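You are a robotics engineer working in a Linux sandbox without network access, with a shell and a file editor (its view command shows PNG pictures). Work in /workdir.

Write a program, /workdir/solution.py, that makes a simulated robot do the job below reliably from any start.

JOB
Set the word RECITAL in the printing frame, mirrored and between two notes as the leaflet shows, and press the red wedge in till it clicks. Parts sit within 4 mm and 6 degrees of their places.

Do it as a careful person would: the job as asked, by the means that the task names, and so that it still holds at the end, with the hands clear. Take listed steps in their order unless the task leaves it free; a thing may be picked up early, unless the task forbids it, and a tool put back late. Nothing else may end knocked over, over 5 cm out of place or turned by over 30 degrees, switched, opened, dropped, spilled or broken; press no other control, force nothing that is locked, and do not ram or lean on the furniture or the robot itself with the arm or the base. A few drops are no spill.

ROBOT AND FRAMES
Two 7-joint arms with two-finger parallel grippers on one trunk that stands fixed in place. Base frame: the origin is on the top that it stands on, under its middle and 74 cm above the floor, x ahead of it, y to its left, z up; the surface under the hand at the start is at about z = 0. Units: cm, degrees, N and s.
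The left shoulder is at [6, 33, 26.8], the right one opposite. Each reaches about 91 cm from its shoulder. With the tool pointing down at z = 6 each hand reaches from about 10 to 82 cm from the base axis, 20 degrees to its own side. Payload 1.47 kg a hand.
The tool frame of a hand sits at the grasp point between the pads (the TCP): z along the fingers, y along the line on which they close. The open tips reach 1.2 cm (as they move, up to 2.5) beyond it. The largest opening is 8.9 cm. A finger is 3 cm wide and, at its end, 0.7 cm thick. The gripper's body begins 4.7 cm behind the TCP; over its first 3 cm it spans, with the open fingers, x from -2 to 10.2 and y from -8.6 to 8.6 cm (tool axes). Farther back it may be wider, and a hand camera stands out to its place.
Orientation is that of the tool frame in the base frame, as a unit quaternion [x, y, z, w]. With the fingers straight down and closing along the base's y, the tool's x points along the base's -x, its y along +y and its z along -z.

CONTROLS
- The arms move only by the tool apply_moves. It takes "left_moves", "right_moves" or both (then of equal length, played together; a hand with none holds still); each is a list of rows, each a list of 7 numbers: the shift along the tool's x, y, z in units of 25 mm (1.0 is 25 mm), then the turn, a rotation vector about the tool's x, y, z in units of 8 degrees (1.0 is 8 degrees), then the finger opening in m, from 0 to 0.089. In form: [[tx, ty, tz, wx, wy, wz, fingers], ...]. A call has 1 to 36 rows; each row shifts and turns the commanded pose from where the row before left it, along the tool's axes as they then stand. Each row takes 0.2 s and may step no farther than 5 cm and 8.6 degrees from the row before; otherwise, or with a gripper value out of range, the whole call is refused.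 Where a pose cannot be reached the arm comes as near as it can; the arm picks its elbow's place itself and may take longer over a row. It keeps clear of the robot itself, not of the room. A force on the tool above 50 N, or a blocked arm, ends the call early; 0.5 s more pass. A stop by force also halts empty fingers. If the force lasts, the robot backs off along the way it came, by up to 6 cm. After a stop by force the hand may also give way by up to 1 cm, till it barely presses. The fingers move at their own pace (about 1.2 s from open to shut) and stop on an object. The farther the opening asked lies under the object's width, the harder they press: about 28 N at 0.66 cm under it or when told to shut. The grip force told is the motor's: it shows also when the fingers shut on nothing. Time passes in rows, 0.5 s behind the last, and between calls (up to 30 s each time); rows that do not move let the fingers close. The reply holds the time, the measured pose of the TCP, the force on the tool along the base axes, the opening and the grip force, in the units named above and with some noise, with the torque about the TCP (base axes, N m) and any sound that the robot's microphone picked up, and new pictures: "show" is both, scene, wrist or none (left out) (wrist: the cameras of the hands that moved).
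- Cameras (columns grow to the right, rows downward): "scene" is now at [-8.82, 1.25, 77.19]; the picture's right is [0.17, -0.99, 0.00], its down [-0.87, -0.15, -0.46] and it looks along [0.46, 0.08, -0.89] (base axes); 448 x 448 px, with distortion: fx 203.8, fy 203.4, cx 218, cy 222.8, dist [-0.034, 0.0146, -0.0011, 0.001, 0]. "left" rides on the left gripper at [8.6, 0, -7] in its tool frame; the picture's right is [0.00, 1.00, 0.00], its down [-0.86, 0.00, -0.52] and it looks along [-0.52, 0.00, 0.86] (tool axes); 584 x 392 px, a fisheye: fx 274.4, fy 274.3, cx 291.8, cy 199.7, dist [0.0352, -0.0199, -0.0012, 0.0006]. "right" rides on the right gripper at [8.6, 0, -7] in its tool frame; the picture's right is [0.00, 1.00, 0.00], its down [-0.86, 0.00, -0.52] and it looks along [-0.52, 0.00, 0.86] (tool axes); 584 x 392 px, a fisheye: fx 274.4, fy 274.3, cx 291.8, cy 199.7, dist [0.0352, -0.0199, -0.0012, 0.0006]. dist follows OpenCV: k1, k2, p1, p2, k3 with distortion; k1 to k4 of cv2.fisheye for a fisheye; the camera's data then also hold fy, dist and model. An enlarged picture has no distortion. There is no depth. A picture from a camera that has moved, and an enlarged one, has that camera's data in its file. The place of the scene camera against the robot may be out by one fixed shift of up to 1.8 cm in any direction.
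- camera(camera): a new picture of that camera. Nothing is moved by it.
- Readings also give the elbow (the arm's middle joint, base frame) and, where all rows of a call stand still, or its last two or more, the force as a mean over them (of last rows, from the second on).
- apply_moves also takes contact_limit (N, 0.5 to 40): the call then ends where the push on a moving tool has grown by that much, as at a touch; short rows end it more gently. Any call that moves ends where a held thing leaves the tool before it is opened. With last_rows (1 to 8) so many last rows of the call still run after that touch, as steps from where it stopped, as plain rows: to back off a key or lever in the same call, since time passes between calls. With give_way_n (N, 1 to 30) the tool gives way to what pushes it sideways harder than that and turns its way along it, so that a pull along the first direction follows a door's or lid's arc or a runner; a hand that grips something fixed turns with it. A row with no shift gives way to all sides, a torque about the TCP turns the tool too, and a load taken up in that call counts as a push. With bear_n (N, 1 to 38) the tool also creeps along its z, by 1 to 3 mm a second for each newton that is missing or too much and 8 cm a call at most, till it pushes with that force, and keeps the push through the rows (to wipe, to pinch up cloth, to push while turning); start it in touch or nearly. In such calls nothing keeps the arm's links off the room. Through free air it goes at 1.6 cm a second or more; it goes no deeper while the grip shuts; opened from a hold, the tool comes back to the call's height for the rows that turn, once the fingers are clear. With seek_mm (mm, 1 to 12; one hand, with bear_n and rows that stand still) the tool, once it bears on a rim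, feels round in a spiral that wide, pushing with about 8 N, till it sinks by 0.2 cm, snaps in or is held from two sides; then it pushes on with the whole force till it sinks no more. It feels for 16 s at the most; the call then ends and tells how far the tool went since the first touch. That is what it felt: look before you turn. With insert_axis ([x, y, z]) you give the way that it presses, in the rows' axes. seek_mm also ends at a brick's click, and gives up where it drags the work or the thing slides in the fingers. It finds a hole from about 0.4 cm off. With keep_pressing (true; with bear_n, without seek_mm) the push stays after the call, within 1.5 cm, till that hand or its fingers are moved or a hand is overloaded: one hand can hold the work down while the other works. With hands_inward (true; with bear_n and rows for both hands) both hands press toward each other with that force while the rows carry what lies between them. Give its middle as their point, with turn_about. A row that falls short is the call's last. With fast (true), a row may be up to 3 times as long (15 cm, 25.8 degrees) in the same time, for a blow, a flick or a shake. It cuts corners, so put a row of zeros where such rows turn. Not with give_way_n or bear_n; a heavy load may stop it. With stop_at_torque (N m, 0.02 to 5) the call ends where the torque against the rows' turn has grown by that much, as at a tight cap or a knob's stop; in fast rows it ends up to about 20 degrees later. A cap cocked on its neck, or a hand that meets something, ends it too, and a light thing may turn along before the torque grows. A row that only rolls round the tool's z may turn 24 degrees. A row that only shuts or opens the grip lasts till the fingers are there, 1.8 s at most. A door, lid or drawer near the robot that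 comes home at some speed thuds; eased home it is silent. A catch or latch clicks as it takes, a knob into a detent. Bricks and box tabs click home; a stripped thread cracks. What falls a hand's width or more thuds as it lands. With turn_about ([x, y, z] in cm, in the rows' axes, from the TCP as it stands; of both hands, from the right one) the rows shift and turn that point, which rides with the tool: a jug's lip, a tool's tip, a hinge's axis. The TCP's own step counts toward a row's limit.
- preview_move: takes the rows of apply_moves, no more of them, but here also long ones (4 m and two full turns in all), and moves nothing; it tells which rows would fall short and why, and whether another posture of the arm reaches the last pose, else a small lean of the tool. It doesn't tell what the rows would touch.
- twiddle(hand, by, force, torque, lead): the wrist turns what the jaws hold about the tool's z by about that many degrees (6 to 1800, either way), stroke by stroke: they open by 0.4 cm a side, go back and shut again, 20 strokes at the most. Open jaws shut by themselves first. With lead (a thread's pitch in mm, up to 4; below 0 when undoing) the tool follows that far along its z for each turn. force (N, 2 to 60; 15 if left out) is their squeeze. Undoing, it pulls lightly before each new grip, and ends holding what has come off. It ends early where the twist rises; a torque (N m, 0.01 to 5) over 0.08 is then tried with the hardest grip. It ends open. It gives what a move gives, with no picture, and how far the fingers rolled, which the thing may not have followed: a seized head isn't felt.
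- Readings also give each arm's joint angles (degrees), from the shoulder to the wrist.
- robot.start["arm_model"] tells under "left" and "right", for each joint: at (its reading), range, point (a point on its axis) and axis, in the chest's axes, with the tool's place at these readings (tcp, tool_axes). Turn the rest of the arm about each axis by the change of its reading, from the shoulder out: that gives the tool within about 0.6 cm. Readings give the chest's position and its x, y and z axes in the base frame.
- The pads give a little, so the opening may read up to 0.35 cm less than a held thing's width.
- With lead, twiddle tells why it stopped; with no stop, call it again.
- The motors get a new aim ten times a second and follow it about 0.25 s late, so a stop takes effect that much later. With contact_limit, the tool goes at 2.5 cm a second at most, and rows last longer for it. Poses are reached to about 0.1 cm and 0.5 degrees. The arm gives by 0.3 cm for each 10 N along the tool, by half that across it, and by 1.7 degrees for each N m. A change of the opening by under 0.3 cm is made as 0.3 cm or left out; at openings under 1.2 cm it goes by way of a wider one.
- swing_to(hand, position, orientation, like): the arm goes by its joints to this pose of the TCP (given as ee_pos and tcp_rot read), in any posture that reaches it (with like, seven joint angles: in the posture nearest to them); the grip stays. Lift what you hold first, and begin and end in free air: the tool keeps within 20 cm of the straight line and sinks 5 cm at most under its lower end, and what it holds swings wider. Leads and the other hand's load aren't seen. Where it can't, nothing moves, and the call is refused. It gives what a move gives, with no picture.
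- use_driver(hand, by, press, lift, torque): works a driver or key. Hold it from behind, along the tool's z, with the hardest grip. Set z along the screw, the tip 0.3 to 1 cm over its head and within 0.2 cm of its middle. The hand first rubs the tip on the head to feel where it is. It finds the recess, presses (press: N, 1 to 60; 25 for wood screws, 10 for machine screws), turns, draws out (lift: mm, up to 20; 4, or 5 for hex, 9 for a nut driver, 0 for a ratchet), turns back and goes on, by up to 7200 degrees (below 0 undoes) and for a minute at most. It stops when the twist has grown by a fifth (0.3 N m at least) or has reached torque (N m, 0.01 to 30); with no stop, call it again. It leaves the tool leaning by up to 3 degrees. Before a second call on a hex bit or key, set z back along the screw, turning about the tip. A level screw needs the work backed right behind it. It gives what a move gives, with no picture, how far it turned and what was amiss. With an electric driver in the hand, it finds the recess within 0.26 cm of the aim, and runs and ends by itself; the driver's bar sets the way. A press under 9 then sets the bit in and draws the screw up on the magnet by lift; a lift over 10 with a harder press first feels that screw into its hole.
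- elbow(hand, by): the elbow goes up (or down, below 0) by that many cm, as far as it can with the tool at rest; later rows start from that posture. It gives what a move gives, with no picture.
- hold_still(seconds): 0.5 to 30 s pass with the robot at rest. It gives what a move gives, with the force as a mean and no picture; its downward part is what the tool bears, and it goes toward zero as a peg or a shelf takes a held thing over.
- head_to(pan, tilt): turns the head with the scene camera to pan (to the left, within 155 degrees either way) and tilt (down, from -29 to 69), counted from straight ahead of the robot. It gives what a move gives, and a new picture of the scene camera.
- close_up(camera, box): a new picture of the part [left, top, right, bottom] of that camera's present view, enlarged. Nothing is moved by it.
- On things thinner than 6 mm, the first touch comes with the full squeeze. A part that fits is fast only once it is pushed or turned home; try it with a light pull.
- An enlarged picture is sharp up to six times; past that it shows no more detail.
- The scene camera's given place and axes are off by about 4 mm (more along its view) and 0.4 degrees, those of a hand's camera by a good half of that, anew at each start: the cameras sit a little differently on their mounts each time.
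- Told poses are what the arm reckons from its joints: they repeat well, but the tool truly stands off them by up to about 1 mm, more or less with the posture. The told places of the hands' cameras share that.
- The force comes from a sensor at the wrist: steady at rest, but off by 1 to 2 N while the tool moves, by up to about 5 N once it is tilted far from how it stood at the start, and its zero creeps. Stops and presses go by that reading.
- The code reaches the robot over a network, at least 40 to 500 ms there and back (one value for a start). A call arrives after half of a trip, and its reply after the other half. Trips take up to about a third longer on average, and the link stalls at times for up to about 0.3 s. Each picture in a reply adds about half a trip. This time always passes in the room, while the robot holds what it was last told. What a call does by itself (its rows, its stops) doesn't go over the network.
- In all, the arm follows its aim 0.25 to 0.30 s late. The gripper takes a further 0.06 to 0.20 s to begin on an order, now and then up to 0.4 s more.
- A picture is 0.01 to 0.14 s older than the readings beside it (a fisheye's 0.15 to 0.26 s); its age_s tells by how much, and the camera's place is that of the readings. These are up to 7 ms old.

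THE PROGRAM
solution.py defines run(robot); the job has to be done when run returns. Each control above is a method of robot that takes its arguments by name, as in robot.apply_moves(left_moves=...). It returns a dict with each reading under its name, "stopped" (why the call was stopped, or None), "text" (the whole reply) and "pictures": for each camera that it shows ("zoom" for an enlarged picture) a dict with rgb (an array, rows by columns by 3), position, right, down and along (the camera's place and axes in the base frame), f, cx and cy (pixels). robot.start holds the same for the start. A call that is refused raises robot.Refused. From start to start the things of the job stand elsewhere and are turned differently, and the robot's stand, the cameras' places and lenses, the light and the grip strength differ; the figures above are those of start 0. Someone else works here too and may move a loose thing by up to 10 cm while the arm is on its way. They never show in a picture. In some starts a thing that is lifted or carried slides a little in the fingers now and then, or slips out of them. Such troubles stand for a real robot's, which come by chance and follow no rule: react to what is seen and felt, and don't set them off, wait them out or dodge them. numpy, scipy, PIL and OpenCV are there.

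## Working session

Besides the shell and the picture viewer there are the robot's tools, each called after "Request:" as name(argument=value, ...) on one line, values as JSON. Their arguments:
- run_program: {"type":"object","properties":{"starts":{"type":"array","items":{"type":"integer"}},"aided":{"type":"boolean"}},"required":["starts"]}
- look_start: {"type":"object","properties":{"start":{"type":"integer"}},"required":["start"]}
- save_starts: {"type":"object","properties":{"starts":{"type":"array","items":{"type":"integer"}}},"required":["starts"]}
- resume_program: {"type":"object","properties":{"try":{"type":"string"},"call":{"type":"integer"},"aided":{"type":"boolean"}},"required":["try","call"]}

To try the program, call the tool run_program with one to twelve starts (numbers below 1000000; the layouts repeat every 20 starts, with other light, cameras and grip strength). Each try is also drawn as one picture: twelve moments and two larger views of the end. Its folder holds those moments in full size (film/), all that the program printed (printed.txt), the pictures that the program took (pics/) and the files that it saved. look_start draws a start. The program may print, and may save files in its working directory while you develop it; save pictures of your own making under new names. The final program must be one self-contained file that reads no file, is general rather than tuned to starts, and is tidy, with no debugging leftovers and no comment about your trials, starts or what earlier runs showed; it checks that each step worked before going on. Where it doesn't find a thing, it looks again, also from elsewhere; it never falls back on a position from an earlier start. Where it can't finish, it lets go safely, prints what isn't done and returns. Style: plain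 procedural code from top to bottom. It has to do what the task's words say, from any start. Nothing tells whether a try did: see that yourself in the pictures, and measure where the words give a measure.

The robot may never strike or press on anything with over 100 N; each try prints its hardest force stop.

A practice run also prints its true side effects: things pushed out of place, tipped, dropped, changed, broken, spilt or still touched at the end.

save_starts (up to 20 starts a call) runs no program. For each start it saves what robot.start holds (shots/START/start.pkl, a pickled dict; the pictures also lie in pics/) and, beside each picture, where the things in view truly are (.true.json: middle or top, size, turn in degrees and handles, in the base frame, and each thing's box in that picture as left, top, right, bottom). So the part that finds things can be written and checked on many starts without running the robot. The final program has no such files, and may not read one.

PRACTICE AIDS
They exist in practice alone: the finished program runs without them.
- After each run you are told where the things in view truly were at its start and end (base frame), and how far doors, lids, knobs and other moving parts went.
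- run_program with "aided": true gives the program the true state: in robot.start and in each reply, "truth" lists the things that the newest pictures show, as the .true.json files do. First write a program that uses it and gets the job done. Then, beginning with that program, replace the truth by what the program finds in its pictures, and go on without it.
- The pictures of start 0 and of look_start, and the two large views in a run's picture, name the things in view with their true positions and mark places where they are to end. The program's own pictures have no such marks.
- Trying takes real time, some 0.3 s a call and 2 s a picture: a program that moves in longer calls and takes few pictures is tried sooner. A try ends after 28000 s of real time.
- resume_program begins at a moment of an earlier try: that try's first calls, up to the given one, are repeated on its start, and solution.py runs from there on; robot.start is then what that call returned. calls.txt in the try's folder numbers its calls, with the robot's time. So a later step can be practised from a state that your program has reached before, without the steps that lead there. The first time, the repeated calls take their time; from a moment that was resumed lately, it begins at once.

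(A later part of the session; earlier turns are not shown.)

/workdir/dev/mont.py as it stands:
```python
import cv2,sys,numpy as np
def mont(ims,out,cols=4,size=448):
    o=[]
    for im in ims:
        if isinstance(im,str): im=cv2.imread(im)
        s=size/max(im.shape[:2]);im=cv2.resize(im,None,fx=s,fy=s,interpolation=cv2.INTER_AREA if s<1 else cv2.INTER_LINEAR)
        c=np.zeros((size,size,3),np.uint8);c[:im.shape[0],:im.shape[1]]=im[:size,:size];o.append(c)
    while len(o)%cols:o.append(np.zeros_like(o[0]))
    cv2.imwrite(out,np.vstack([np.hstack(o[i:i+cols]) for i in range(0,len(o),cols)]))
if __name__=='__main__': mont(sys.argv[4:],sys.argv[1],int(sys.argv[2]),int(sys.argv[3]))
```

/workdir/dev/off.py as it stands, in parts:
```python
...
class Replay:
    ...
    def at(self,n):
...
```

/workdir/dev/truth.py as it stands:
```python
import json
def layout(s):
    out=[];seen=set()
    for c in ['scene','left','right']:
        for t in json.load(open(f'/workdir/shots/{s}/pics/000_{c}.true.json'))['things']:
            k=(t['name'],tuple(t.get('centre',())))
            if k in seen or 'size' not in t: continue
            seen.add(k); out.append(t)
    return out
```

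```bash
cd /workdir; cat runs/010_start0/printed.txt | cut -c1-230; cat dev/off.py; ls runs/010_start0 runs/010_start0/pics | head -40
```

```text
[13 27] layout ['[22.67  5.47] -110.7 0.66', '[54.67 -4.98] -92.2 0.43', '[28.83 30.13] -7.2 0.41', '[ 28.33 -20.37] 0.0 0.40']
[14 27] examine l [ 18.4  -11.72   1.8 ] d42 -> L [ 18.5  -11.55   1.75] yaw 85.2 rest 0 lean 0.0 misfit 0.009 sure True TRUE [18.5, -11.8, 1.8] yaw 85.0 tilt 0
[15 27] examine l [ 19.8  -20.72   1.8 ] d46 -> E [ 19.97 -20.6    1.75] yaw 110.6 rest 0 lean 0.0 misfit 0.006 sure True TRUE [20.0, -20.8, 1.8] yaw 111.0 tilt 0
[16 27] examine l [19.8  36.48  1.8 ] d50 -> T [19.88 36.88  1.75] yaw -158.3 rest 0 lean 0.0 misfit 0.009 sure True TRUE [19.8, 36.3, 1.8] yaw -158.0 tilt 0
[17 27] examine l [21.8  24.68  1.8 ] d43 -> R [21.99 24.94  1.75] yaw -118.7 rest 0 lean 0.0 misfit 0.008 sure True TRUE [21.9, 24.4, 1.8] yaw -119.0 tilt 0
[18 27] examine l [28.2  26.28  1.8 ] d44 -> F [28.48 26.52  1.75] yaw -96.7 rest 0 lean 0.0 misfit 0.007 sure True TRUE [28.3, 26.0, 1.8] yaw -97.0 tilt 0
[19 27] examine l [ 28.6  -16.12   1.8 ] d44 -> note [ 28.75 -16.1    1.75] yaw 72.5 rest 0 lean 0.0 misfit 0.006 sure True TRUE [28.7, -16.3, 1.8] yaw 73.0 tilt 0
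[20 27] examine l [36.4  28.88  1.8 ] d47 -> note [36.73 29.23  1.75] yaw 112.8 rest 0 lean 0.0 misfit 0.004 sure True TRUE [36.5, 28.7, 1.8] yaw 112.0 tilt 0
[21 27] examine l [37.8  23.08  1.8 ] d44 -> A [38.17 23.38  1.75] yaw -44.8 rest 0 lean 0.0 misfit 0.003 sure True TRUE [37.9, 22.9, 1.8] yaw -45.0 tilt 0
[22 27] examine l [38.2  37.48  1.8 ] d52 -> I [38.85 38.48  1.15] yaw 124.2 rest 0 lean 0.0 misfit 0.005 sure True TRUE [38.3, 37.4, 1.8] yaw 124.0 tilt 0
[23 27] examine l [ 39.6  -18.12   1.8 ] d47 -> C [ 39.84 -17.78   2.29] yaw 77.1 rest 0 lean 17.7 misfit 0.009 sure True TRUE [40.0, -18.3, 1.7] yaw 78.0 tilt 17
[24 27] examine l [ 26.6  -23.72   1.8 ] d48 -> wedge [ 26.93 -23.61   1.4 ] yaw 1.2 rest 1 lean 0.0 misfit 0.002 sure True TRUE [26.9, -23.8, 1.4] yaw 180.0 tilt 90
[36 66] frame (array([22.44,  5.34]), '-110.67', 721, 'med 0.011 in 0.88') [-0.22 -0.02  0.25  0.04  0.04 -0.02] TRUE [22.4, 5.3, 0.8] yaw -110.0 tilt 0
[47 86] frame (array([22.47,  5.35]), '-110.12', 743, 'med 0.021 in 0.86') [-0.14  0.03 -0.05  0.15 -0.01 -0.02] TRUE [22.4, 5.3, 0.8] yaw -110.0 tilt 0
[48 86] plan note ('left', 'set', 'cost 9.9 tilt 0', array([  2., -22.,   3., 159.,   2.,  42., -63.]))
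[53 96] examine l [36.73 29.23  1.6 ] d10 -> note [36.4  28.79  1.75] yaw 112.1 rest 0 lean 0.0 misfit 0.001 sure True TRUE [36.5, 28.7, 1.8] yaw 112.0 tilt 0
[53 96] plan note ('left', 'set', 'cost 9.3 tilt 0', array([  3., -22.,   4., 160.,   2.,  43., -63.]))
[62 115] frame (array([22.36,  5.27]), '-110.64', 196, 'med 0.023 in 0.87')  TRUE [22.4, 5.3, 0.8] yaw -110.0 tilt 0
[63 115] held True [0.89 0.03 2.32] [-0.    0.56  0.  ] planned [ 0.85 -0.    2.46] width 3.38 note [26.23 14.12  9.01] yaw -110.1 rest 0 lean 0.6 misfit -1.000 sure False TRUE [26.2, 14.2, 9.0] yaw -110.0 tilt 0
[67 122]   stopped apply_moves stopped in row 9 (left hand): the force on the tool changed by as much [25.76, 12.82, 4.12] [0.2, 0.2, 0.5]
[67 125] lowered 0 [ 0.37  0.05 -0.05] z 4.12 [0.2, 0.2, 0.5]
[68 125]   stopped apply_moves stopped in row 5 (left hand): the force on the tool changed by as much [25.89, 13.23, 4.13] [-0.1, -0.4, 0.3]
[71 130] frame (array([22.37,  5.24]), '-110.73', 254, 'med 0.014 in 0.95')  TRUE [22.4, 5.3, 0.8] yaw -110.0 tilt 0
[72 130] in slot (array([-0.09, -0.  ,  0.05]), array([ 0.15, -0.26,  0.07])) note [26.23 14.03  1.98] yaw -110.7 rest 0 lean 0.3 misfit 0.001 sure False TRUE [26.2, 14.1, 1.9] yaw -110.0 tilt 0
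[72 130] plan L ('left', 'set', 'cost 9.1 tilt 0', array([ 53.,   7.,  21., 129.,  -4.,  44., -18.]))
[76 138] examine l [ 18.5  -11.55   1.6 ] d10 -> L [ 18.5  -11.69   1.75] yaw 84.8 rest 0 lean 0.0 misfit 0.001 sure True TRUE [18.5, -11.8, 1.8] yaw 85.0 tilt 0
[76 138] plan L ('left', 'set', 'cost 9.1 tilt 0', array([ 52.,   8.,  23., 129.,  -4.,  44., -18.]))
[84 155] frame (array([22.39,  5.29]), '-110.61', 199, 'med 0.020 in 0.93')  TRUE [22.4, 5.3, 0.8] yaw -110.0 tilt 0
[85 155] held True [0.78 0.02 2.28] [-0.    0.13 -0.  ] planned [ 0.7  -0.    2.46] width 3.38 L [25.58 12.29  9.08] yaw -110.8 rest 0 lean 0.3 misfit -1.000 sure False TRUE [25.6, 12.3, 9.0] yaw -111.0 tilt 0
[89 164] lowered 0 [ 0.38  0.03 -0.05] z 4.08 [-0.6, 0.6, 2.7]
[90 164]   stopped apply_moves stopped in row 3 (left hand): the force on the tool changed by as much [25.16, 11.31, 4.08] [-0.1, 0.0, -0.4]
[93 170] frame (array([22.38,  5.29]), '-110.66', 253, 'med 0.011 in 0.96')  TRUE [22.4, 5.3, 0.8] yaw -110.0 tilt 0
[94 170] in slot (array([0.25, 0.02, 0.04]), array([-0.41,  0.78, -0.08])) L [25.48 12.03  1.97] yaw -110.7 rest 0 lean 0.9 misfit 0.001 sure False TRUE [25.5, 12.0, 1.9] yaw -110.0 tilt 0
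[94 170] plan A ('left', 'set', 'cost 8.9 tilt 0', array([ 30., -15., -13., 153.,  -5.,  42., 156.]))
[98 176] examine l [38.17 23.38  1.6 ] d10 -> A [38.01 22.83  1.75] yaw -45.1 rest 0 lean 0.0 misfit 0.002 sure True TRUE [37.9, 22.9, 1.8] yaw -45.0 tilt 0
[98 176] plan A ('left', 'set', 'cost 8.5 tilt 0', array([ 19., -14.,  -1., 153.,  -0.,  41., 153.]))
A: the fingers did not close on it
[110 200] examine l [33.2  28.88  1.8 ] d25 -> A [33.3  29.13  1.75] yaw -45.0 rest 0 lean 0.0 misfit 0.002 sure True TRUE [33.2, 29.0, 1.8] yaw -45.0 tilt 0
[110 200] plan A ('left', 'set', 'cost 14.1 tilt 0', array([  9., -28.,  -1., 164.,  -1.,  44., -36.]))
[113 207] examine l [33.3  29.13  1.6 ] d10 -> A [33.08 29.08  1.75] yaw -45.2 rest 0 lean 0.0 misfit 0.001 sure True TRUE [33.2, 29.0, 1.8] yaw -45.0 tilt 0
[113 207] plan A ('left', 'set', 'cost 12.4 tilt 0', array([ 10., -29.,  -1., 164.,  -1.,  44., -36.]))
[121 222] frame (array([22.43,  5.27]), '-110.63', 156, 'med 0.017 in 0.96')  TRUE [22.4, 5.3, 0.8] yaw -110.0 tilt 0
[122 222] held True [-0.19  0.04  2.68] [-0.    0.96  0.  ] planned [-0.3  -0.    2.76] width 3.38 A [24.65  9.91  8.65] yaw -110.7 rest 0 lean 0.9 misfit -1.000 sure False TRUE [24.7, 9.9, 8.5] yaw -110.0 tilt 0
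[126 229]   stopped apply_moves stopped in row 4 (left hand): the force on the tool changed by as much [24.62, 9.59, 5.3] [-0.3, 0.2, 1.3]
[127 232] lowered 0 None z 11.21 [-0.1, 0.0, -0.2]
[128 232] frame (array([22.46,  5.26]), '-110.78', 157, 'med 0.022 in 0.95')  TRUE [22.4, 5.3, 0.8] yaw -110.0 tilt 0
[129 232] held True [-0.19  0.04  2.65] [-0.    2.24  0.  ] planned [-0.3  -0.    2.76] width 3.38 A [24.63  9.66  8.71] yaw -110.8 rest 0 lean 1.3 misfit -1.000 sure False TRUE [24.6, 9.7, 8.5] yaw -110.0 tilt 1
[133 239]   stopped apply_moves stopped in row 4 (left hand): the force on the tool changed by as much [24.63, 9.48, 5.38] [-0.4, 0.6, 0.8]
[134 242] lowered 0 None z 11.20 [-0.1, 0.0, -0.5]
[135 242] frame (array([22.37,  5.29]), '-110.68', 157, 'med 0.020 in 0.94')  TRUE [22.4, 5.3, 0.8] yaw -110.0 tilt 0
[136 242] held True [-0.18  0.04  2.65] [-0.    1.51 -0.  ] planned [-0.3  -0.    2.76] width 3.38 A [24.59  9.6   8.7 ] yaw -110.7 rest 0 lean 0.7 misfit -1.000 sure False TRUE [24.6, 9.6, 8.5] yaw -111.0 tilt 2
[140 248]   stopped apply_moves stopped in row 4 (left hand): the force on the tool changed by as much [24.66, 9.48, 5.39] [-0.2, 0.2, 0.3]
[141 252] lowered 0.12 None z 11.24 [0.1, -0.2, -0.1]
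[142 252] frame (array([22.35,  5.3 ]), '-110.73', 155, 'med 0.022 in 0.95')  TRUE [22.4, 5.3, 0.8] yaw -110.0 tilt 0
[143 252] held True [-0.18  0.04  2.63] [-0.    1.93 -0.  ] planned [-0.3  -0.    2.76] width 3.38 A [24.64  9.59  8.76] yaw -110.8 rest 0 lean 0.5 misfit -1.000 sure False TRUE [24.7, 9.6, 8.5] yaw -111.0 tilt 1
[147 258]   stopped apply_moves stopped in row 8 (left hand): the force on the tool changed by as much [24.51, 9.68, 4.58] [0.5, -0.2, 0.6]
[147 261] lowered -0.12 [ 0.3   0.05 -0.05] z 4.58 [0.5, -0.2, 0.6]
[151 266] frame (array([22.44,  5.44]), '-110.53', 206, 'med 0.020 in 0.99')  TRUE [22.4, 5.3, 0.8] yaw -110.0 tilt 0
[152 266] in slot (array([ 0.06, -0.06,  0.04]), array([-0.54,  0.91,  0.69])) A [24.67 10.14  1.97] yaw -109.8 rest 0 lean 1.1 misfit 0.002 sure False TRUE [24.7, 10.0, 1.9] yaw -110.0 tilt 0
[152 266] plan T ('right', 'set', 'cost 15.1 tilt 0', array([ 68.,  65.,  31.,  40., -28.,  80.,  66.]))
[161 283] examine r [19.88 36.88  1.6 ] d10 -> T [19.73 36.22  1.75] yaw -157.4 rest 0 lean 0.0 misfit 0.001 sure True TRUE [19.8, 36.3, 1.8] yaw -158.0 tilt 0
[161 283] plan T ('right', 'set', 'cost 13.6 tilt 0', array([ 66.,  62.,  31.,  47., -27.,  77.,  66.]))
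[171 303] frame (array([22.48,  5.34]), '-110.21', 204, 'med 0.017 in 0.96')  TRUE [22.4, 5.3, 0.8] yaw -110.0 tilt 0
[172 303] held True [ 0.44 -0.02  2.42] [-0.    1.53  0.  ] planned [ 0.4  -0.    2.46] width 3.38 T [23.8   7.67  8.89] yaw -110.8 rest 0 lean 1.6 misfit -1.000 sure False TRUE [23.8, 7.7, 8.8] yaw -111.0 tilt 0
[176 309]   stopped apply_moves stopped in row 9 (right hand): the force on the tool changed by as muc [23.59, 6.91, 4.25] [0.3, -0.2, 0.4]
[176 312] lowered 0 [ 0.32 -0.01 -0.05] z 4.25 [0.3, -0.2, 0.4]
[180 318] frame (array([22.47,  5.33]), '-110.06', 269, 'med 0.023 in 0.98')  TRUE [22.4, 5.3, 0.8] yaw -110.0 tilt 0
[181 318] in slot (array([0.04, 0.  , 0.05]), array([-0.65,  0.67, -0.35])) T [23.8   7.52  1.98] yaw -110.4 rest 0 lean 0.9 misfit 0.001 sure False TRUE [23.8, 7.6, 1.9] yaw -111.0 tilt 0
[181 318] plan I ('left', 'set', 'cost 9.7 tilt 0', array([ 13., -16., -22., 153.,  -9.,  42., -57.]))
[188 330] examine l [38.85 38.48  1.  ] d10 -> I [38.21 37.51  1.75] yaw 123.8 rest 0 lean 0.0 misfit 0.001 sure True TRUE [38.3, 37.4, 1.8] yaw 124.0 tilt 0
[188 330] plan I ('left', 'set', 'cost 7.7 tilt 0', array([ -8., -16.,   2., 155.,   1.,  42., -63.]))
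[196 346] frame (array([22.47,  5.45]), '-110.57', 177, 'med 0.018 in 0.90')  TRUE [22.4, 5.3, 0.8] yaw -110.0 tilt 0
[197 346] held True [-0.97  0.03  2.24] [ 0.    1.31 -0.  ] planned [-1.1  -0.    2.46] width 3.38 I [23.12  5.7   9.07] yaw -109.9 rest 0 lean 1.6 misfit -1.000 sure False TRUE [23.2, 5.7, 8.9] yaw 70.0 tilt 1
[201 354]   stopped apply_moves stopped in row 8 (left hand): the force on the tool changed by as much [22.74, 4.68, 4.17] [-0.4, 0.3, 0.3]
[201 356] lowered 0 [ 0.36 -0.01 -0.05] z 4.17 [-0.4, 0.3, 0.3]
[202 356]   stopped apply_moves stopped in row 5 (left hand): the force on the tool changed by as much [22.83, 4.91, 4.21] [-1.7, -1.1, 0.2]
[205 362] frame (array([22.48,  5.38]), '-110.66', 214, 'med 0.016 in 0.97')  TRUE [22.4, 5.3, 0.8] yaw -110.0 tilt 0
[206 362] in slot (array([-0.02, -0.05,  0.02]), array([-1.32,  0.4 ,  0.7 ])) I [23.14  5.85  1.95] yaw -110.0 rest 0 lean 1.4 misfit 0.003 sure False TRUE [23.1, 5.7, 1.9] yaw 69.0 tilt 0
[206 362] plan C ('right', 'rest0', 'cost 9.7 tilt -1', array([   6.,   -3.,   20.,  141.,   -5.,   45., -138.]))
[213 375] examine r [ 39.8  -17.78   2.15] d9 -> C [ 40.15 -18.35   1.68] yaw 78.3 rest 0 lean 17.6 misfit 0.001 sure True TRUE [40.0, -18.3, 1.7] yaw 78.0 tilt 17
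[213 375] plan C ('right', 'rest0', 'cost 8.7 tilt -1', array([  14.,   -3.,   10.,  141.,   -5.,   44., -141.]))
[221 394] held True [-0.04 -0.03  2.21] [ 1.04  0.   -0.  ] planned [-0.06  0.    2.32] width 2.27 C [31.99 -6.86  9.08] yaw -29.9 rest 0 lean 1.2 misfit -1.000 sure False TRUE [32.0, -6.8, 9.0] yaw -30.0 tilt 0
[227 406] plan C ('left', 'set', 'cost 8.6 tilt 0', array([ 40.,  12.,  17., 124.,  -5.,  45.,  30.]))
[233 414] examine l [32.   -6.92  1.  ] d10 -> C [32.03 -6.85  1.15] yaw -30.2 rest 0 lean 0.0 misfit 0.007 sure True TRUE [32.1, -6.9, 1.2] yaw -30.0 tilt 0
[233 414] plan C ('left', 'set', 'cost 7.7 tilt 0', array([ 39.,  12.,  18., 124.,  -5.,  45.,  30.]))
[241 431] frame (array([22.42,  5.33]), '-110.64', 201, 'med 0.022 in 0.88')  TRUE [22.4, 5.3, 0.8] yaw -110.0 tilt 0
[242 431] held True [-0.5   0.03  2.3 ] [-0.    0.11 -0.  ] planned [-0.55 -0.    2.46] width 3.38 C [22.55  4.16  9.09] yaw -110.4 rest 0 lean 0.3 misfit -1.000 sure False TRUE [22.6, 4.1, 9.0] yaw -110.0 tilt 1
[246 437]   stopped apply_moves stopped in row 9 (left hand): the force on the tool changed by as much [22.22, 3.36, 4.17] [-0.4, 0.4, 0.5]
[246 440] lowered 0 [ 0.32 -0.03 -0.05] z 4.17 [-0.4, 0.4, 0.5]
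[250 446] frame (array([22.43,  5.35]), '-110.61', 247, 'med 0.018 in 0.96')  TRUE [22.4, 5.3, 0.8] yaw -110.0 tilt 0
[251 446] in slot (array([-0.07, -0.05,  0.01]), array([-2.02,  1.34,  1.05])) C [22.5   4.22  1.94] yaw -109.6 rest 0 lean 2.4 misfit 0.004 sure False TRUE [22.5, 4.1, 1.9] yaw -110.0 tilt 0
[251 446] plan E ('left', 'set', 'cost 15.7 tilt 0', array([ 60.,  23.,  17., 108.,  -9.,  51.,  12.]))
[255 452] examine l [ 19.97 -20.6    1.6 ] d10 -> E [ 19.95 -20.72   1.75] yaw 110.8 rest 0 lean 0.0 misfit 0.004 sure True TRUE [20.0, -20.8, 1.8] yaw 111.0 tilt 0
[255 452] plan E ('left', 'set', 'cost 14.4 tilt 0', array([ 61.,  23.,  16., 107.,  -8.,  51.,  12.]))
[264 470] frame (array([22.46,  5.34]), '-110.70', 152, 'med 0.014 in 0.95')  TRUE [22.4, 5.3, 0.8] yaw -110.0 tilt 0
[265 470] held True [0.66 0.02 2.26] [-0.    0.16 -0.  ] planned [ 0.6  -0.    2.46] width 3.38 E [21.76  2.11  9.12] yaw -110.7 rest 0 lean 0.1 misfit -1.000 sure False TRUE [21.7, 2.1, 9.0] yaw -111.0 tilt 0
[269 477]   stopped apply_moves stopped in row 9 (left hand): the force on the tool changed by as much [21.39, 1.05, 4.09] [-0.4, 0.4, 0.0]
[269 480] lowered 0 [ 0.38  0.03 -0.05] z 4.09 [-0.4, 0.4, 0.0]
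[273 485] frame (array([22.46,  5.32]), '-110.64', 214, 'med 0.018 in 0.94')  TRUE [22.4, 5.3, 0.8] yaw -110.0 tilt 0
[274 485] in slot (array([-0.01,  0.01,  0.04]), array([ 0.39,  2.53, -0.19])) E [21.76  2.01  1.97] yaw -110.8 rest 0 lean 2.6 misfit 0.001 sure False TRUE [21.7, 2.0, 1.9] yaw -111.0 tilt 0
[274 485] plan R ('right', 'set', 'cost 9.8 tilt 0', array([65., 31., 12., 94., -7., 55., 18.]))
[282 500] examine r [21.99 24.94  1.6 ] d10 -> R [21.89 24.39  1.75] yaw -118.5 rest 0 lean 0.0 misfit 0.004 sure True TRUE [21.9, 24.4, 1.8] yaw -119.0 tilt 0
[282 500] plan R ('right', 'set', 'cost 8.6 tilt 0', array([64., 30., 13., 96., -8., 55., 18.]))
[291 518] frame (array([22.41,  5.34]), '-110.12', 153, 'med 0.022 in 0.96')  TRUE [22.4, 5.3, 0.8] yaw -110.0 tilt 0
[292 518] held True [ 0.59 -0.02  2.51] [ 0.    1.33 -0.  ] planned [ 0.5  -0.    2.46] width 3.38 R [20.96 -0.01  8.83] yaw -110.7 rest 0 lean 1.3 misfit -1.000 sure False TRUE [20.9, 0.0, 8.7] yaw -111.0 tilt 1
[296 524]   stopped apply_moves stopped in row 9 (right hand): the force on the tool changed by as muc [20.66, -0.93, 4.38] [0.3, 0.3, 0.2]
[296 527] lowered 0 [ 0.31 -0.01 -0.05] z 4.38 [0.3, 0.3, 0.2]
[300 533] frame (array([22.39,  5.37]), '-110.04', 192, 'med 0.019 in 1.00')  TRUE [22.4, 5.3, 0.8] yaw -110.0 tilt 0
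[301 533] in slot (array([0.02, 0.02, 0.06]), array([-0.19,  0.21,  0.13])) R [20.94 -0.13  1.99] yaw -109.9 rest 0 lean 0.3 misfit 0.001 sure False TRUE [20.9, -0.1, 1.9] yaw -110.0 tilt 0
[301 533] plan note ('right', 'set', 'cost 9.6 tilt 0', array([ 24., -26.,  15., 162.,   9.,  44., 138.]))
[305 541] examine r [ 28.75 -16.1    1.6 ] d10 -> note [ 28.78 -16.23   1.75] yaw 73.2 rest 0 lean 0.0 misfit 0.001 sure True TRUE [28.7, -16.3, 1.8] yaw 73.0 tilt 0
< truncated lines 112-288 >
...', array([-14., -29.,   4., 169.,  43.,  61.,  51.]))
[634 1109] examine r [ 27.16 -23.76   1.56] d9 -> wedge [ 26.94 -23.76   1.4 ] yaw 1.6 rest 1 lean 0.0 misfit 0.003 sure True TRUE [26.9, -23.8, 1.4] yaw -179.0 tilt 90
[634 1109] plan wedge ('right', 'rest0', 'cost 6.0 tilt -25', array([  6., -14.,  11., 151.,  10.,  67.,   9.]))
[637 1114] examine r [ 26.94 -23.76   1.4 ] d10 -> wedge [ 27.16 -23.75   1.54] yaw -89.2 rest 1 lean 4.1 misfit 0.004 sure False TRUE [26.9, -23.8, 1.4] yaw -179.0 tilt 90
[637 1114] plan wedge ('right', 'rest0', 'cost 8.8 tilt -36', array([-15., -30.,   5., 170.,  43.,  61.,  51.]))
[640 1118] examine r [ 27.16 -23.75   1.54] d9 -> wedge [ 26.96 -23.76   1.4 ] yaw 1.6 rest 1 lean 0.0 misfit 0.003 sure True TRUE [26.9, -23.8, 1.4] yaw -179.0 tilt 90
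wedge: its pose stays in doubt
[644 1127] plan wedge ('right', 'rest0', 'cost 7.0 tilt -25', array([  6., -14.,  11., 151.,   9.,  67.,   9.]))
[648 1134] examine r [ 26.96 -23.76   1.4 ] d10 -> wedge [ 27.14 -23.79   1.53] yaw -89.0 rest 1 lean 4.0 misfit 0.004 sure False TRUE [26.9, -23.8, 1.4] yaw -179.0 tilt 90
[648 1134] plan wedge ('right', 'rest0', 'cost 8.8 tilt -36', array([-15., -30.,   5., 170.,  43.,  61.,  51.]))
[651 1139] examine r [ 27.14 -23.79   1.53] d9 -> wedge [ 26.94 -23.76   1.4 ] yaw 1.7 rest 1 lean 0.0 misfit 0.003 sure True TRUE [26.9, -23.8, 1.4] yaw -179.0 tilt 90
[651 1139] plan wedge ('right', 'rest0', 'cost 6.0 tilt -25', array([  7., -14.,  11., 151.,   9.,  67.,   9.]))
[654 1144] examine r [ 26.94 -23.76   1.4 ] d10 -> wedge [ 27.09 -23.84   1.52] yaw 92.1 rest 1 lean 3.8 misfit 0.004 sure False TRUE [26.9, -23.8, 1.4] yaw -179.0 tilt 90
[654 1144] plan wedge ('right', 'rest0', 'cost 6.7 tilt -31', array([ 29., -15.,  15., 155., -19.,  65., -39.]))
[657 1148] examine r [ 27.09 -23.84   1.52] d9 -> wedge [ 26.89 -23.92   1.4 ] yaw 2.1 rest 1 lean 0.0 misfit 0.002 sure True TRUE [26.9, -23.8, 1.4] yaw -179.0 tilt 90
[657 1148] plan wedge ('right', 'rest0', 'cost 6.0 tilt -25', array([ 22., -14.,  -5., 152.,   6.,  67.,  12.]))
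[660 1153] examine r [ 26.89 -23.92   1.4 ] d10 -> wedge [ 27.14 -23.82   1.54] yaw -89.0 rest 1 lean 4.3 misfit 0.004 sure False TRUE [26.9, -23.8, 1.4] yaw -179.0 tilt 90
wedge: its pose stays in doubt
[664 1160] plan wedge ('right', 'rest0', 'cost 10.2 tilt -36', array([ -7., -30.,  -3., 170.,  39.,  59.,  54.]))
[668 1170] examine r [ 27.14 -23.82   1.54] d9 -> wedge [ 26.95 -23.79   1.4 ] yaw 1.5 rest 1 lean 0.0 misfit 0.004 sure True TRUE [26.9, -23.8, 1.4] yaw -179.0 tilt 90
[668 1170] plan wedge ('right', 'rest0', 'cost 6.0 tilt -25', array([  6., -14.,  11., 151.,   9.,  67.,   9.]))
[671 1175] examine r [ 26.95 -23.79   1.4 ] d10 -> wedge [ 27.17 -23.78   1.55] yaw -89.2 rest 2 lean 4.5 misfit 0.004 sure False TRUE [26.9, -23.8, 1.4] yaw -179.0 tilt 90
[671 1175] plan wedge ('right', 'rest0', 'cost 8.7 tilt -36', array([ -7., -30.,  -3., 170.,  39.,  59.,  54.]))
[674 1180] examine r [ 27.17 -23.78   1.55] d9 -> wedge [ 26.96 -23.79   1.4 ] yaw 1.6 rest 1 lean 0.0 misfit 0.004 sure True TRUE [26.9, -23.8, 1.4] yaw -179.0 tilt 90
[674 1180] plan wedge ('right', 'rest0', 'cost 6.0 tilt -25', array([  6., -14.,  11., 151.,   9.,  67.,   9.]))
[677 1184] examine r [ 26.96 -23.79   1.4 ] d10 -> wedge [ 27.1  -23.75   1.54] yaw -89.0 rest 1 lean 4.0 misfit 0.004 sure False TRUE [26.9, -23.8, 1.4] yaw -179.0 tilt 90
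[677 1184] plan wedge ('right', 'rest0', 'cost 8.8 tilt -36', array([-14., -31.,   4., 170.,  43.,  61.,  51.]))
[680 1189] examine r [ 27.1  -23.75   1.54] d9 -> wedge [ 26.93 -23.77   1.4 ] yaw 1.5 rest 1 lean 0.0 misfit 0.003 sure True TRUE [26.9, -23.8, 1.4] yaw -179.0 tilt 90
wedge: its pose stays in doubt
[684 1197] plan wedge ('right', 'rest0', 'cost 7.0 tilt -25', array([  6., -14.,  11., 151.,   9.,  67.,   9.]))
[688 1204] examine r [ 26.93 -23.77   1.4 ] d10 -> wedge [ 27.19 -23.75   1.56] yaw -89.1 rest 1 lean 4.5 misfit 0.004 sure False TRUE [26.9, -23.8, 1.4] yaw -179.0 tilt 90
[688 1204] plan wedge ('right', 'rest0', 'cost 8.6 tilt -36', array([-14., -29.,   3., 169.,  42.,  61.,  51.]))
[691 1209] examine r [ 27.19 -23.75   1.56] d9 -> wedge [ 26.94 -23.75   1.4 ] yaw 1.6 rest 1 lean 0.0 misfit 0.003 sure True TRUE [26.9, -23.8, 1.4] yaw -179.0 tilt 90
[691 1209] plan wedge ('right', 'rest0', 'cost 6.0 tilt -25', array([  6., -14.,  11., 151.,   9.,  67.,   9.]))
[694 1214] examine r [ 26.94 -23.75   1.4 ] d10 -> wedge [ 27.13 -23.77   1.55] yaw -88.9 rest 1 lean 4.5 misfit 0.004 sure False TRUE [26.9, -23.8, 1.4] yaw -179.0 tilt 90
[694 1214] plan wedge ('right', 'rest0', 'cost 8.7 tilt -36', array([ -7., -30.,  -4., 170.,  39.,  59.,  54.]))
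[697 1218] examine r [ 27.13 -23.77   1.55] d9 -> wedge [ 26.95 -23.78   1.4 ] yaw 1.6 rest 1 lean 0.0 misfit 0.003 sure True TRUE [26.9, -23.8, 1.4] yaw -179.0 tilt 90
[697 1218] plan wedge ('right', 'rest0', 'cost 6.0 tilt -25', array([  6., -14.,  11., 151.,   9.,  67.,   9.]))
[700 1223] examine r [ 26.95 -23.78   1.4 ] d10 -> wedge [ 27.09 -23.76   1.51] yaw -88.9 rest 1 lean 3.1 misfit 0.005 sure False TRUE [26.9, -23.8, 1.4] yaw -179.0 tilt 90
wedge: its pose stays in doubt
[704 1230] plan wedge ('right', 'rest0', 'cost 10.4 tilt 56', array([ -10.,  -12.,  -17.,  165.,   47.,   69., -150.]))
[708 1238] examine r [ 27.09 -23.76   1.51] d9 -> wedge [ 26.93 -23.89   1.4 ] yaw 1.5 rest 1 lean 0.0 misfit 0.005 sure True TRUE [26.9, -23.8, 1.4] yaw -179.0 tilt 90
[708 1238] plan wedge ('right', 'rest0', 'cost 7.1 tilt -25', array([  7., -14.,  10., 151.,   9.,  67.,   9.]))
[712 1246] examine r [ 26.93 -23.89   1.4 ] d10 -> wedge [ 27.14 -23.79   1.54] yaw -89.0 rest 1 lean 4.5 misfit 0.005 sure False TRUE [26.9, -23.8, 1.4] yaw -179.0 tilt 90
[712 1246] plan wedge ('right', 'rest0', 'cost 8.7 tilt -36', array([ -8., -30.,  -2., 170.,  40.,  59.,  54.]))
[715 1250] examine r [ 27.14 -23.79   1.54] d9 -> wedge [ 26.95 -23.77   1.4 ] yaw 1.5 rest 1 lean 0.0 misfit 0.003 sure True TRUE [26.9, -23.8, 1.4] yaw -179.0 tilt 90
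[715 1250] plan wedge ('right', 'rest0', 'cost 6.0 tilt -25', array([  6., -14.,  11., 151.,   9.,  67.,   9.]))
[718 1255] examine r [ 26.95 -23.77   1.4 ] d10 -> wedge [ 27.14 -23.78   1.56] yaw -89.0 rest 1 lean 4.8 misfit 0.004 sure False TRUE [26.9, -23.8, 1.4] yaw -179.0 tilt 90
[718 1255] plan wedge ('right', 'rest0', 'cost 8.5 tilt -36', array([ -8., -29.,  -2., 169.,  40.,  59.,  54.]))
[721 1260] examine r [ 27.14 -23.78   1.56] d9 -> wedge [ 26.98 -23.77   1.4 ] yaw 1.6 rest 1 lean 0.0 misfit 0.003 sure True TRUE [26.9, -23.8, 1.4] yaw -179.0 tilt 90
wedge: its pose stays in doubt
[725 1268] plan wedge ('right', 'rest0', 'cost 7.0 tilt -25', array([  6., -14.,  11., 151.,   9.,  67.,   9.]))
[729 1275] examine r [ 26.98 -23.77   1.4 ] d10 -> wedge [ 27.17 -23.78   1.57] yaw -89.1 rest 1 lean 5.3 misfit 0.004 sure False TRUE [26.9, -23.8, 1.4] yaw -179.0 tilt 90
[729 1275] plan wedge ('right', 'rest0', 'cost 8.4 tilt -36', array([ -8., -29.,  -2., 169.,  40.,  60.,  54.]))
[732 1280] examine r [ 27.17 -23.78   1.57] d9 -> wedge [ 26.95 -23.75   1.4 ] yaw 1.6 rest 1 lean 0.0 misfit 0.003 sure True TRUE [26.9, -23.8, 1.4] yaw -179.0 tilt 90
[732 1280] plan wedge ('right', 'rest0', 'cost 6.0 tilt -25', array([  6., -14.,  11., 151.,  10.,  67.,   9.]))
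[735 1285] examine r [ 26.95 -23.75   1.4 ] d10 -> wedge [ 27.13 -23.77   1.54] yaw -89.1 rest 1 lean 4.1 misfit 0.004 sure False TRUE [26.9, -23.8, 1.4] yaw -179.0 tilt 90
[735 1285] plan wedge ('right', 'rest0', 'cost 8.8 tilt -36', array([-15., -30.,   5., 170.,  43.,  61.,  51.]))
[738 1289] examine r [ 27.13 -23.77   1.54] d9 -> wedge [ 26.95 -23.74   1.4 ] yaw 1.6 rest 1 lean 0.0 misfit 0.003 sure True TRUE [26.9, -23.8, 1.4] yaw -179.0 tilt 90
[738 1289] plan wedge ('right', 'rest0', 'cost 6.0 tilt -25', array([  6., -14.,  11., 151.,   9.,  67.,   9.]))
[741 1294] examine r [ 26.95 -23.74   1.4 ] d10 -> wedge [ 27.17 -23.82   1.54] yaw 92.1 rest 1 lean 4.3 misfit 0.005 sure False TRUE [26.9, -23.8, 1.4] yaw -179.0 tilt 90
wedge: its pose stays in doubt
[745 1301] plan wedge ('right', 'rest0', 'cost 7.2 tilt -26', array([ 24., -19.,  17., 157., -14.,  62., -45.]))
[749 1308] examine r [ 27.17 -23.82   1.54] d9 -> wedge [ 26.92 -23.93   1.4 ] yaw 1.9 rest 1 lean 0.0 misfit 0.002 sure True TRUE [26.9, -23.8, 1.4] yaw -179.0 tilt 90
[749 1308] plan wedge ('right', 'rest0', 'cost 6.0 tilt -25', array([ 22., -14.,  -5., 152.,   6.,  67.,  12.]))
[752 1313] examine r [ 26.92 -23.93   1.4 ] d10 -> wedge [ 27.14 -23.77   1.53] yaw -88.9 rest 2 lean 3.8 misfit 0.004 sure False TRUE [26.9, -23.8, 1.4] yaw -179.0 tilt 90
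[752 1313] plan wedge ('right', 'rest0', 'cost 8.8 tilt -36', array([-14., -31.,   4., 170.,  43.,  61.,  51.]))
[755 1317] examine r [ 27.14 -23.77   1.53] d9 -> wedge [ 26.94 -23.74   1.4 ] yaw 1.8 rest 1 lean 0.0 misfit 0.002 sure True TRUE [26.9, -23.8, 1.4] yaw -179.0 tilt 90
[755 1317] plan wedge ('right', 'rest0', 'cost 6.0 tilt -25', array([  7., -14.,  11., 151.,   9.,  67.,   9.]))
[758 1322] examine r [ 26.94 -23.74   1.4 ] d10 -> wedge [ 27.14 -23.83   1.54] yaw 92.3 rest 1 lean 4.3 misfit 0.004 sure False TRUE [26.9, -23.8, 1.4] yaw -179.0 tilt 90
[758 1322] plan wedge ('right', 'rest0', 'cost 6.6 tilt -26', array([ 25., -19.,  16., 157., -15.,  62., -45.]))
[761 1327] examine r [ 27.14 -23.83   1.54] d9 -> wedge [ 26.92 -23.9    1.4 ] yaw 1.9 rest 1 lean 0.0 misfit 0.002 sure True TRUE [26.9, -23.8, 1.4] yaw -179.0 tilt 90
wedge: its pose stays in doubt
[765 1333] plan wedge ('right', 'rest0', 'cost 7.0 tilt -25', array([ 22., -14.,  -5., 152.,   6.,  67.,  12.]))
[769 1341] examine r [ 26.92 -23.9    1.4 ] d10 -> wedge [ 27.15 -23.77   1.55] yaw -89.0 rest 2 lean 4.4 misfit 0.004 sure False TRUE [26.9, -23.8, 1.4] yaw -179.0 tilt 90
[769 1341] plan wedge ('right', 'rest0', 'cost 8.7 tilt -36', array([ -8., -30.,  -3., 170.,  39.,  59.,  54.]))
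[772 1345] examine r [ 27.15 -23.77   1.55] d9 -> wedge [ 26.94 -23.78   1.4 ] yaw 1.6 rest 1 lean 0.0 misfit 0.004 sure True TRUE [26.9, -23.8, 1.4] yaw -179.0 tilt 90
[772 1345] plan wedge ('right', 'rest0', 'cost 6.0 tilt -25', array([  6., -14.,  11., 151.,   9.,  67.,   9.]))
[775 1350] examine r [ 26.94 -23.78   1.4 ] d10 -> wedge [ 27.14 -23.84   1.53] yaw 92.3 rest 1 lean 3.9 misfit 0.004 sure False TRUE [26.9, -23.8, 1.4] yaw -179.0 tilt 90
[775 1350] plan wedge ('right', 'rest0', 'cost 6.7 tilt -26', array([ 43., -19.,  -2., 157., -21.,  63., -39.]))
[778 1355] examine r [ 27.14 -23.84   1.53] d9 -> wedge [ 26.93 -23.92   1.4 ] yaw 1.9 rest 1 lean 0.0 misfit 0.002 sure True TRUE [26.9, -23.8, 1.4] yaw -179.0 tilt 90
[778 1355] plan wedge ('right', 'rest0', 'cost 6.0 tilt -25', array([ 22., -14.,  -5., 152.,   6.,  67.,  12.]))
[781 1359] examine r [ 26.93 -23.92   1.4 ] d10 -> wedge [ 27.08 -23.79   1.52] yaw -88.9 rest 2 lean 3.6 misfit 0.004 sure False TRUE [26.9, -23.8, 1.4] yaw -179.0 tilt 90
wedge: its pose stays in doubt
[785 1367] plan wedge ('right', 'rest0', 'cost 10.3 tilt -36', array([-14., -31.,   4., 170.,  43.,  61.,  51.]))
[789 1377] examine r [ 27.08 -23.79   1.52] d9 -> wedge [ 26.97 -23.76   1.4 ] yaw 1.6 rest 1 lean 0.0 misfit 0.003 sure True TRUE [26.9, -23.8, 1.4] yaw -179.0 tilt 90
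[789 1377] plan wedge ('right', 'rest0', 'cost 6.0 tilt -25', array([  6., -14.,  11., 151.,   9.,  67.,   9.]))
[792 1381] examine r [ 26.97 -23.76   1.4 ] d10 -> wedge [ 27.14 -23.78   1.54] yaw -89.0 rest 1 lean 4.3 misfit 0.004 sure False TRUE [26.9, -23.8, 1.4] yaw -179.0 tilt 90
[792 1381] plan wedge ('right', 'rest0', 'cost 8.7 tilt -36', array([ -7., -30.,  -3., 170.,  39.,  59.,  54.]))
[795 1386] examine r [ 27.14 -23.78   1.54] d9 -> wedge [ 26.96 -23.75   1.4 ] yaw 1.6 rest 2 lean 0.0 misfit 0.003 sure True TRUE [26.9, -23.8, 1.4] yaw -179.0 tilt 90
[795 1386] plan wedge ('right', 'rest0', 'cost 6.0 tilt -25', array([  6., -14.,  11., 151.,  10.,  67.,   9.]))
[798 1391] examine r [ 26.96 -23.75   1.4 ] d10 -> wedge [ 27.14 -23.77   1.54] yaw -89.0 rest 1 lean 4.2 misfit 0.004 sure True TRUE [26.9, -23.8, 1.4] yaw -179.0 tilt 90
[798 1391] plan wedge ('right', 'rest0', 'cost 8.7 tilt -36', array([-14., -30.,   4., 170.,  43.,  61.,  51.]))
[801 1395] examine r [ 27.14 -23.77   1.54] d9 -> wedge [ 26.98 -23.75   1.4 ] yaw 1.6 rest 1 lean 0.0 misfit 0.004 sure True TRUE [26.9, -23.8, 1.4] yaw -179.0 tilt 90
wedge: its pose stays in doubt
Not done: the wedge could not be set
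[801 1395] real time 971
import sys,pickle,time,numpy as np,cv2
sys.path.insert(0,'/workdir/dev')
from truth import layout
import glob
for f in sorted(glob.glob('/workdir/dev/p[0-9]_*.py')): exec(compile(open(f).read(),f,'exec'))
np.set_printoptions(linewidth=200,suppress=True,precision=2)
def mkpic(p,gains=np.ones(3)):
    pic=SimpleNamespace(rgb=p['rgb'],place=np.array(p['position']),axes=np.array([p['right'],p['down'],p['along']]),f=np.array([p['f'],p.get('fy',p['f'])]),centre=np.array([p['cx'],p['cy']]),fisheye=p.get('dist') if p.get('model')=='fisheye' else None)
    add_layers(pic,gains);return pic
def overlay(pic,part,w=6.4,layer=False):
    v=window(pic,part.place,50,w)
    im=sample(pic,pic.rgb,v.points).copy()
    if layer: im=np.dstack([sample(pic,pic.red if part.kind=='wedge' else pic.wood,v.points)*200]*3).astype(np.uint8)
    m=paint(blank(v),v,part.kind,part.place,part.R)
    cs,_=cv2.findContours(m,cv2.RETR_LIST,cv2.CHAIN_APPROX_NONE);cv2.drawContours(im,cs,-1,(0,255,0),1)
    cv2.putText(im,'%s %.3f %.2f'%(part.kind,part.misfit,getattr(part,'lead',0)),(3,16),0,0.55,(255,255,0),2)
    return im[:,:,::-1]
from mont import mont
import json
class Replay:
    def __init__(self,run):
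        self.dir=glob.glob('/workdir/runs/%03d_*'%run)[0]
        self.log={e['n']:e for e in pickle.load(open(self.dir+'/log.pkl','rb'))}
    def at(self,n):
        e=self.log[n];vars(W).update(pickle.loads(e['state']));W.now=e['now']
        hand=e['args']['camera']
        fs=sorted([x for x in glob.glob(self.dir+'/pics/*.json') if 'true' not in x and '/000_' not in x],key=lambda x:int(x.split('/')[-1].split('_')[0]))
        f=fs[sorted(self.log).index(n)]
        raw=json.load(open(f));raw['rgb']=cv2.imread(f[:-4]+'png')[:,:,::-1].copy()
        raw=raw if 'position' in raw else {**raw,**raw.get('camera',{})}
        return hand,as_picture(hand,raw)
runs/010_start0:
calls.txt
film
film.png
log.pkl
pics
printed.txt
solution.py

runs/010_start0/pics:
000_left.json
000_left.png
000_right.json
000_right.png
000_scene.json
000_scene.png
017_left.json
017_left.png
018_zoom.json
018_zoom.png
019_zoom.json
019_zoom.png
020_zoom.json
020_zoom.png
022_zoom.json
022_zoom.png
023_zoom.json
023_zoom.png
024_zoom.json
024_zoom.png
026_zoom.json
026_zoom.png
027_zoom.json
027_zoom.png
028_zoom.json
028_zoom.png
030_zoom.json
030_zoom.png
031_zoom.json
031_zoom.png
```

```bash
cd /workdir; sed -n 112,135p runs/010_start0/printed.txt | cut -c1-200; cat > /tmp/w1.py <<'E'
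exec(open('/workdir/dev/off.py').read())
r=Replay(10)
ims=[]
for n in (634,637,654,657,708,24):
    h,p=r.at(n)
    ims.append(cv2.resize(p.rgb[:,:,::-1],(448,448)))
cv2.imwrite('/workdir/v/w1.png',np.vstack([np.hstack(ims[:3]),np.hstack(ims[3:])]))
E
python3 /tmp/w1.py
```

```text
[305 541] plan note ('right', 'set', 'cost 9.5 tilt 0', array([ 25., -26.,  13., 162.,   8.,  44., 138.]))
[313 560] frame (array([22.4 ,  5.36]), '-110.21', 142, 'med 0.020 in 0.99')  TRUE [22.4, 5.3, 0.8] yaw -110.0 tilt 0
[314 560] held True [ 0.82 -0.02  2.37] [0.  1.5 0. ] planned [ 0.85 -0.    2.46] width 3.38 note [20.22 -2.06  8.93] yaw -110.4 rest 0 lean 1.3 misfit -1.000 sure False TRUE [20.2, -2.0, 8.9] yaw -11
[318 568] lowered 0 [ 0.35 -0.05 -0.05] z 4.16 [0.2, -0.4, 1.1]
[319 568]   stopped apply_moves stopped in row 5 (right hand): the force on the tool changed by as muc [19.99, -2.72, 4.18] [-0.2, -1.9, 0.5]
[322 574] frame (array([22.39,  5.35]), '-110.16', 167, 'med 0.016 in 1.00')  TRUE [22.4, 5.3, 0.8] yaw -110.0 tilt 0
[323 574] in slot (array([ 0.05,  0.02, -0.  ]), array([0.25, 0.31, 0.19])) note [20.21 -2.1   1.93] yaw -110.0 rest 0 lean 0.4 misfit 0.003 sure False TRUE [20.2, -2.1, 1.9] yaw -110.0 tilt 0
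[323 574] plan wedge ('right', 'rest0', 'cost 6.0 tilt -30', array([  5.,  -9.,  11., 147.,   9.,  71.,   9.]))
[328 582] examine r [ 26.93 -23.61   1.4 ] d9 -> wedge [ 27.11 -23.81   1.48] yaw -88.9 rest 1 lean 2.3 misfit 0.004 sure False TRUE [26.9, -23.8, 1.4] yaw -179.0 tilt 90
[328 582] plan wedge ('right', 'rest0', 'cost 9.3 tilt -36', array([-13., -33.,   2., 172.,  42.,  60.,  51.]))
[331 586] examine r [ 27.11 -23.81   1.48] d9 -> wedge [ 26.95 -23.73   1.4 ] yaw 1.7 rest 1 lean 0.0 misfit 0.002 sure True TRUE [26.9, -23.8, 1.4] yaw -179.0 tilt 90
[331 586] plan wedge ('right', 'rest0', 'cost 6.0 tilt -25', array([  6., -14.,  11., 151.,   9.,  67.,   9.]))
[334 591] examine r [ 26.95 -23.73   1.4 ] d10 -> wedge [ 27.14 -23.79   1.53] yaw -88.9 rest 2 lean 4.0 misfit 0.004 sure False TRUE [26.9, -23.8, 1.4] yaw -179.0 tilt 90
[334 591] plan wedge ('right', 'rest0', 'cost 8.8 tilt -36', array([-15., -30.,   5., 170.,  43.,  61.,  51.]))
[337 596] examine r [ 27.14 -23.79   1.53] d9 -> wedge [ 26.95 -23.75   1.4 ] yaw 1.7 rest 1 lean 0.0 misfit 0.003 sure True TRUE [26.9, -23.8, 1.4] yaw -179.0 tilt 90
[337 596] plan wedge ('right', 'rest0', 'cost 6.0 tilt -25', array([  6., -14.,  11., 151.,   9.,  67.,   9.]))
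[340 600] examine r [ 26.95 -23.75   1.4 ] d10 -> wedge [ 27.14 -23.78   1.53] yaw -89.0 rest 2 lean 4.0 misfit 0.004 sure False TRUE [26.9, -23.8, 1.4] yaw -179.0 tilt 90
wedge: its pose stays in doubt
[344 608] plan wedge ('right', 'rest0', 'cost 10.3 tilt -36', array([-16., -31.,   6., 170.,  43.,  61.,  51.]))
[348 618] examine r [ 27.14 -23.78   1.53] d9 -> wedge [ 26.94 -23.75   1.4 ] yaw 1.6 rest 1 lean 0.0 misfit 0.003 sure True TRUE [26.9, -23.8, 1.4] yaw -179.0 tilt 90
[348 618] plan wedge ('right', 'rest0', 'cost 6.0 tilt -25', array([  6., -14.,  11., 151.,   9.,  67.,   9.]))
[351 622] examine r [ 26.94 -23.75   1.4 ] d10 -> wedge [ 27.09 -23.84   1.52] yaw 92.2 rest 1 lean 3.7 misfit 0.005 sure False TRUE [26.9, -23.8, 1.4] yaw -179.0 tilt 90
[351 622] plan wedge ('right', 'rest0', 'cost 6.7 tilt -26', array([ 43., -19.,  -2., 157., -21.,  63., -39.]))
[354 627] examine r [ 27.09 -23.84   1.52] d9 -> wedge [ 26.93 -23.92   1.4 ] yaw 2.0 rest 1 lean 0.0 misfit 0.002 sure True TRUE [26.9, -23.8, 1.4] yaw -179.0 tilt 90
```

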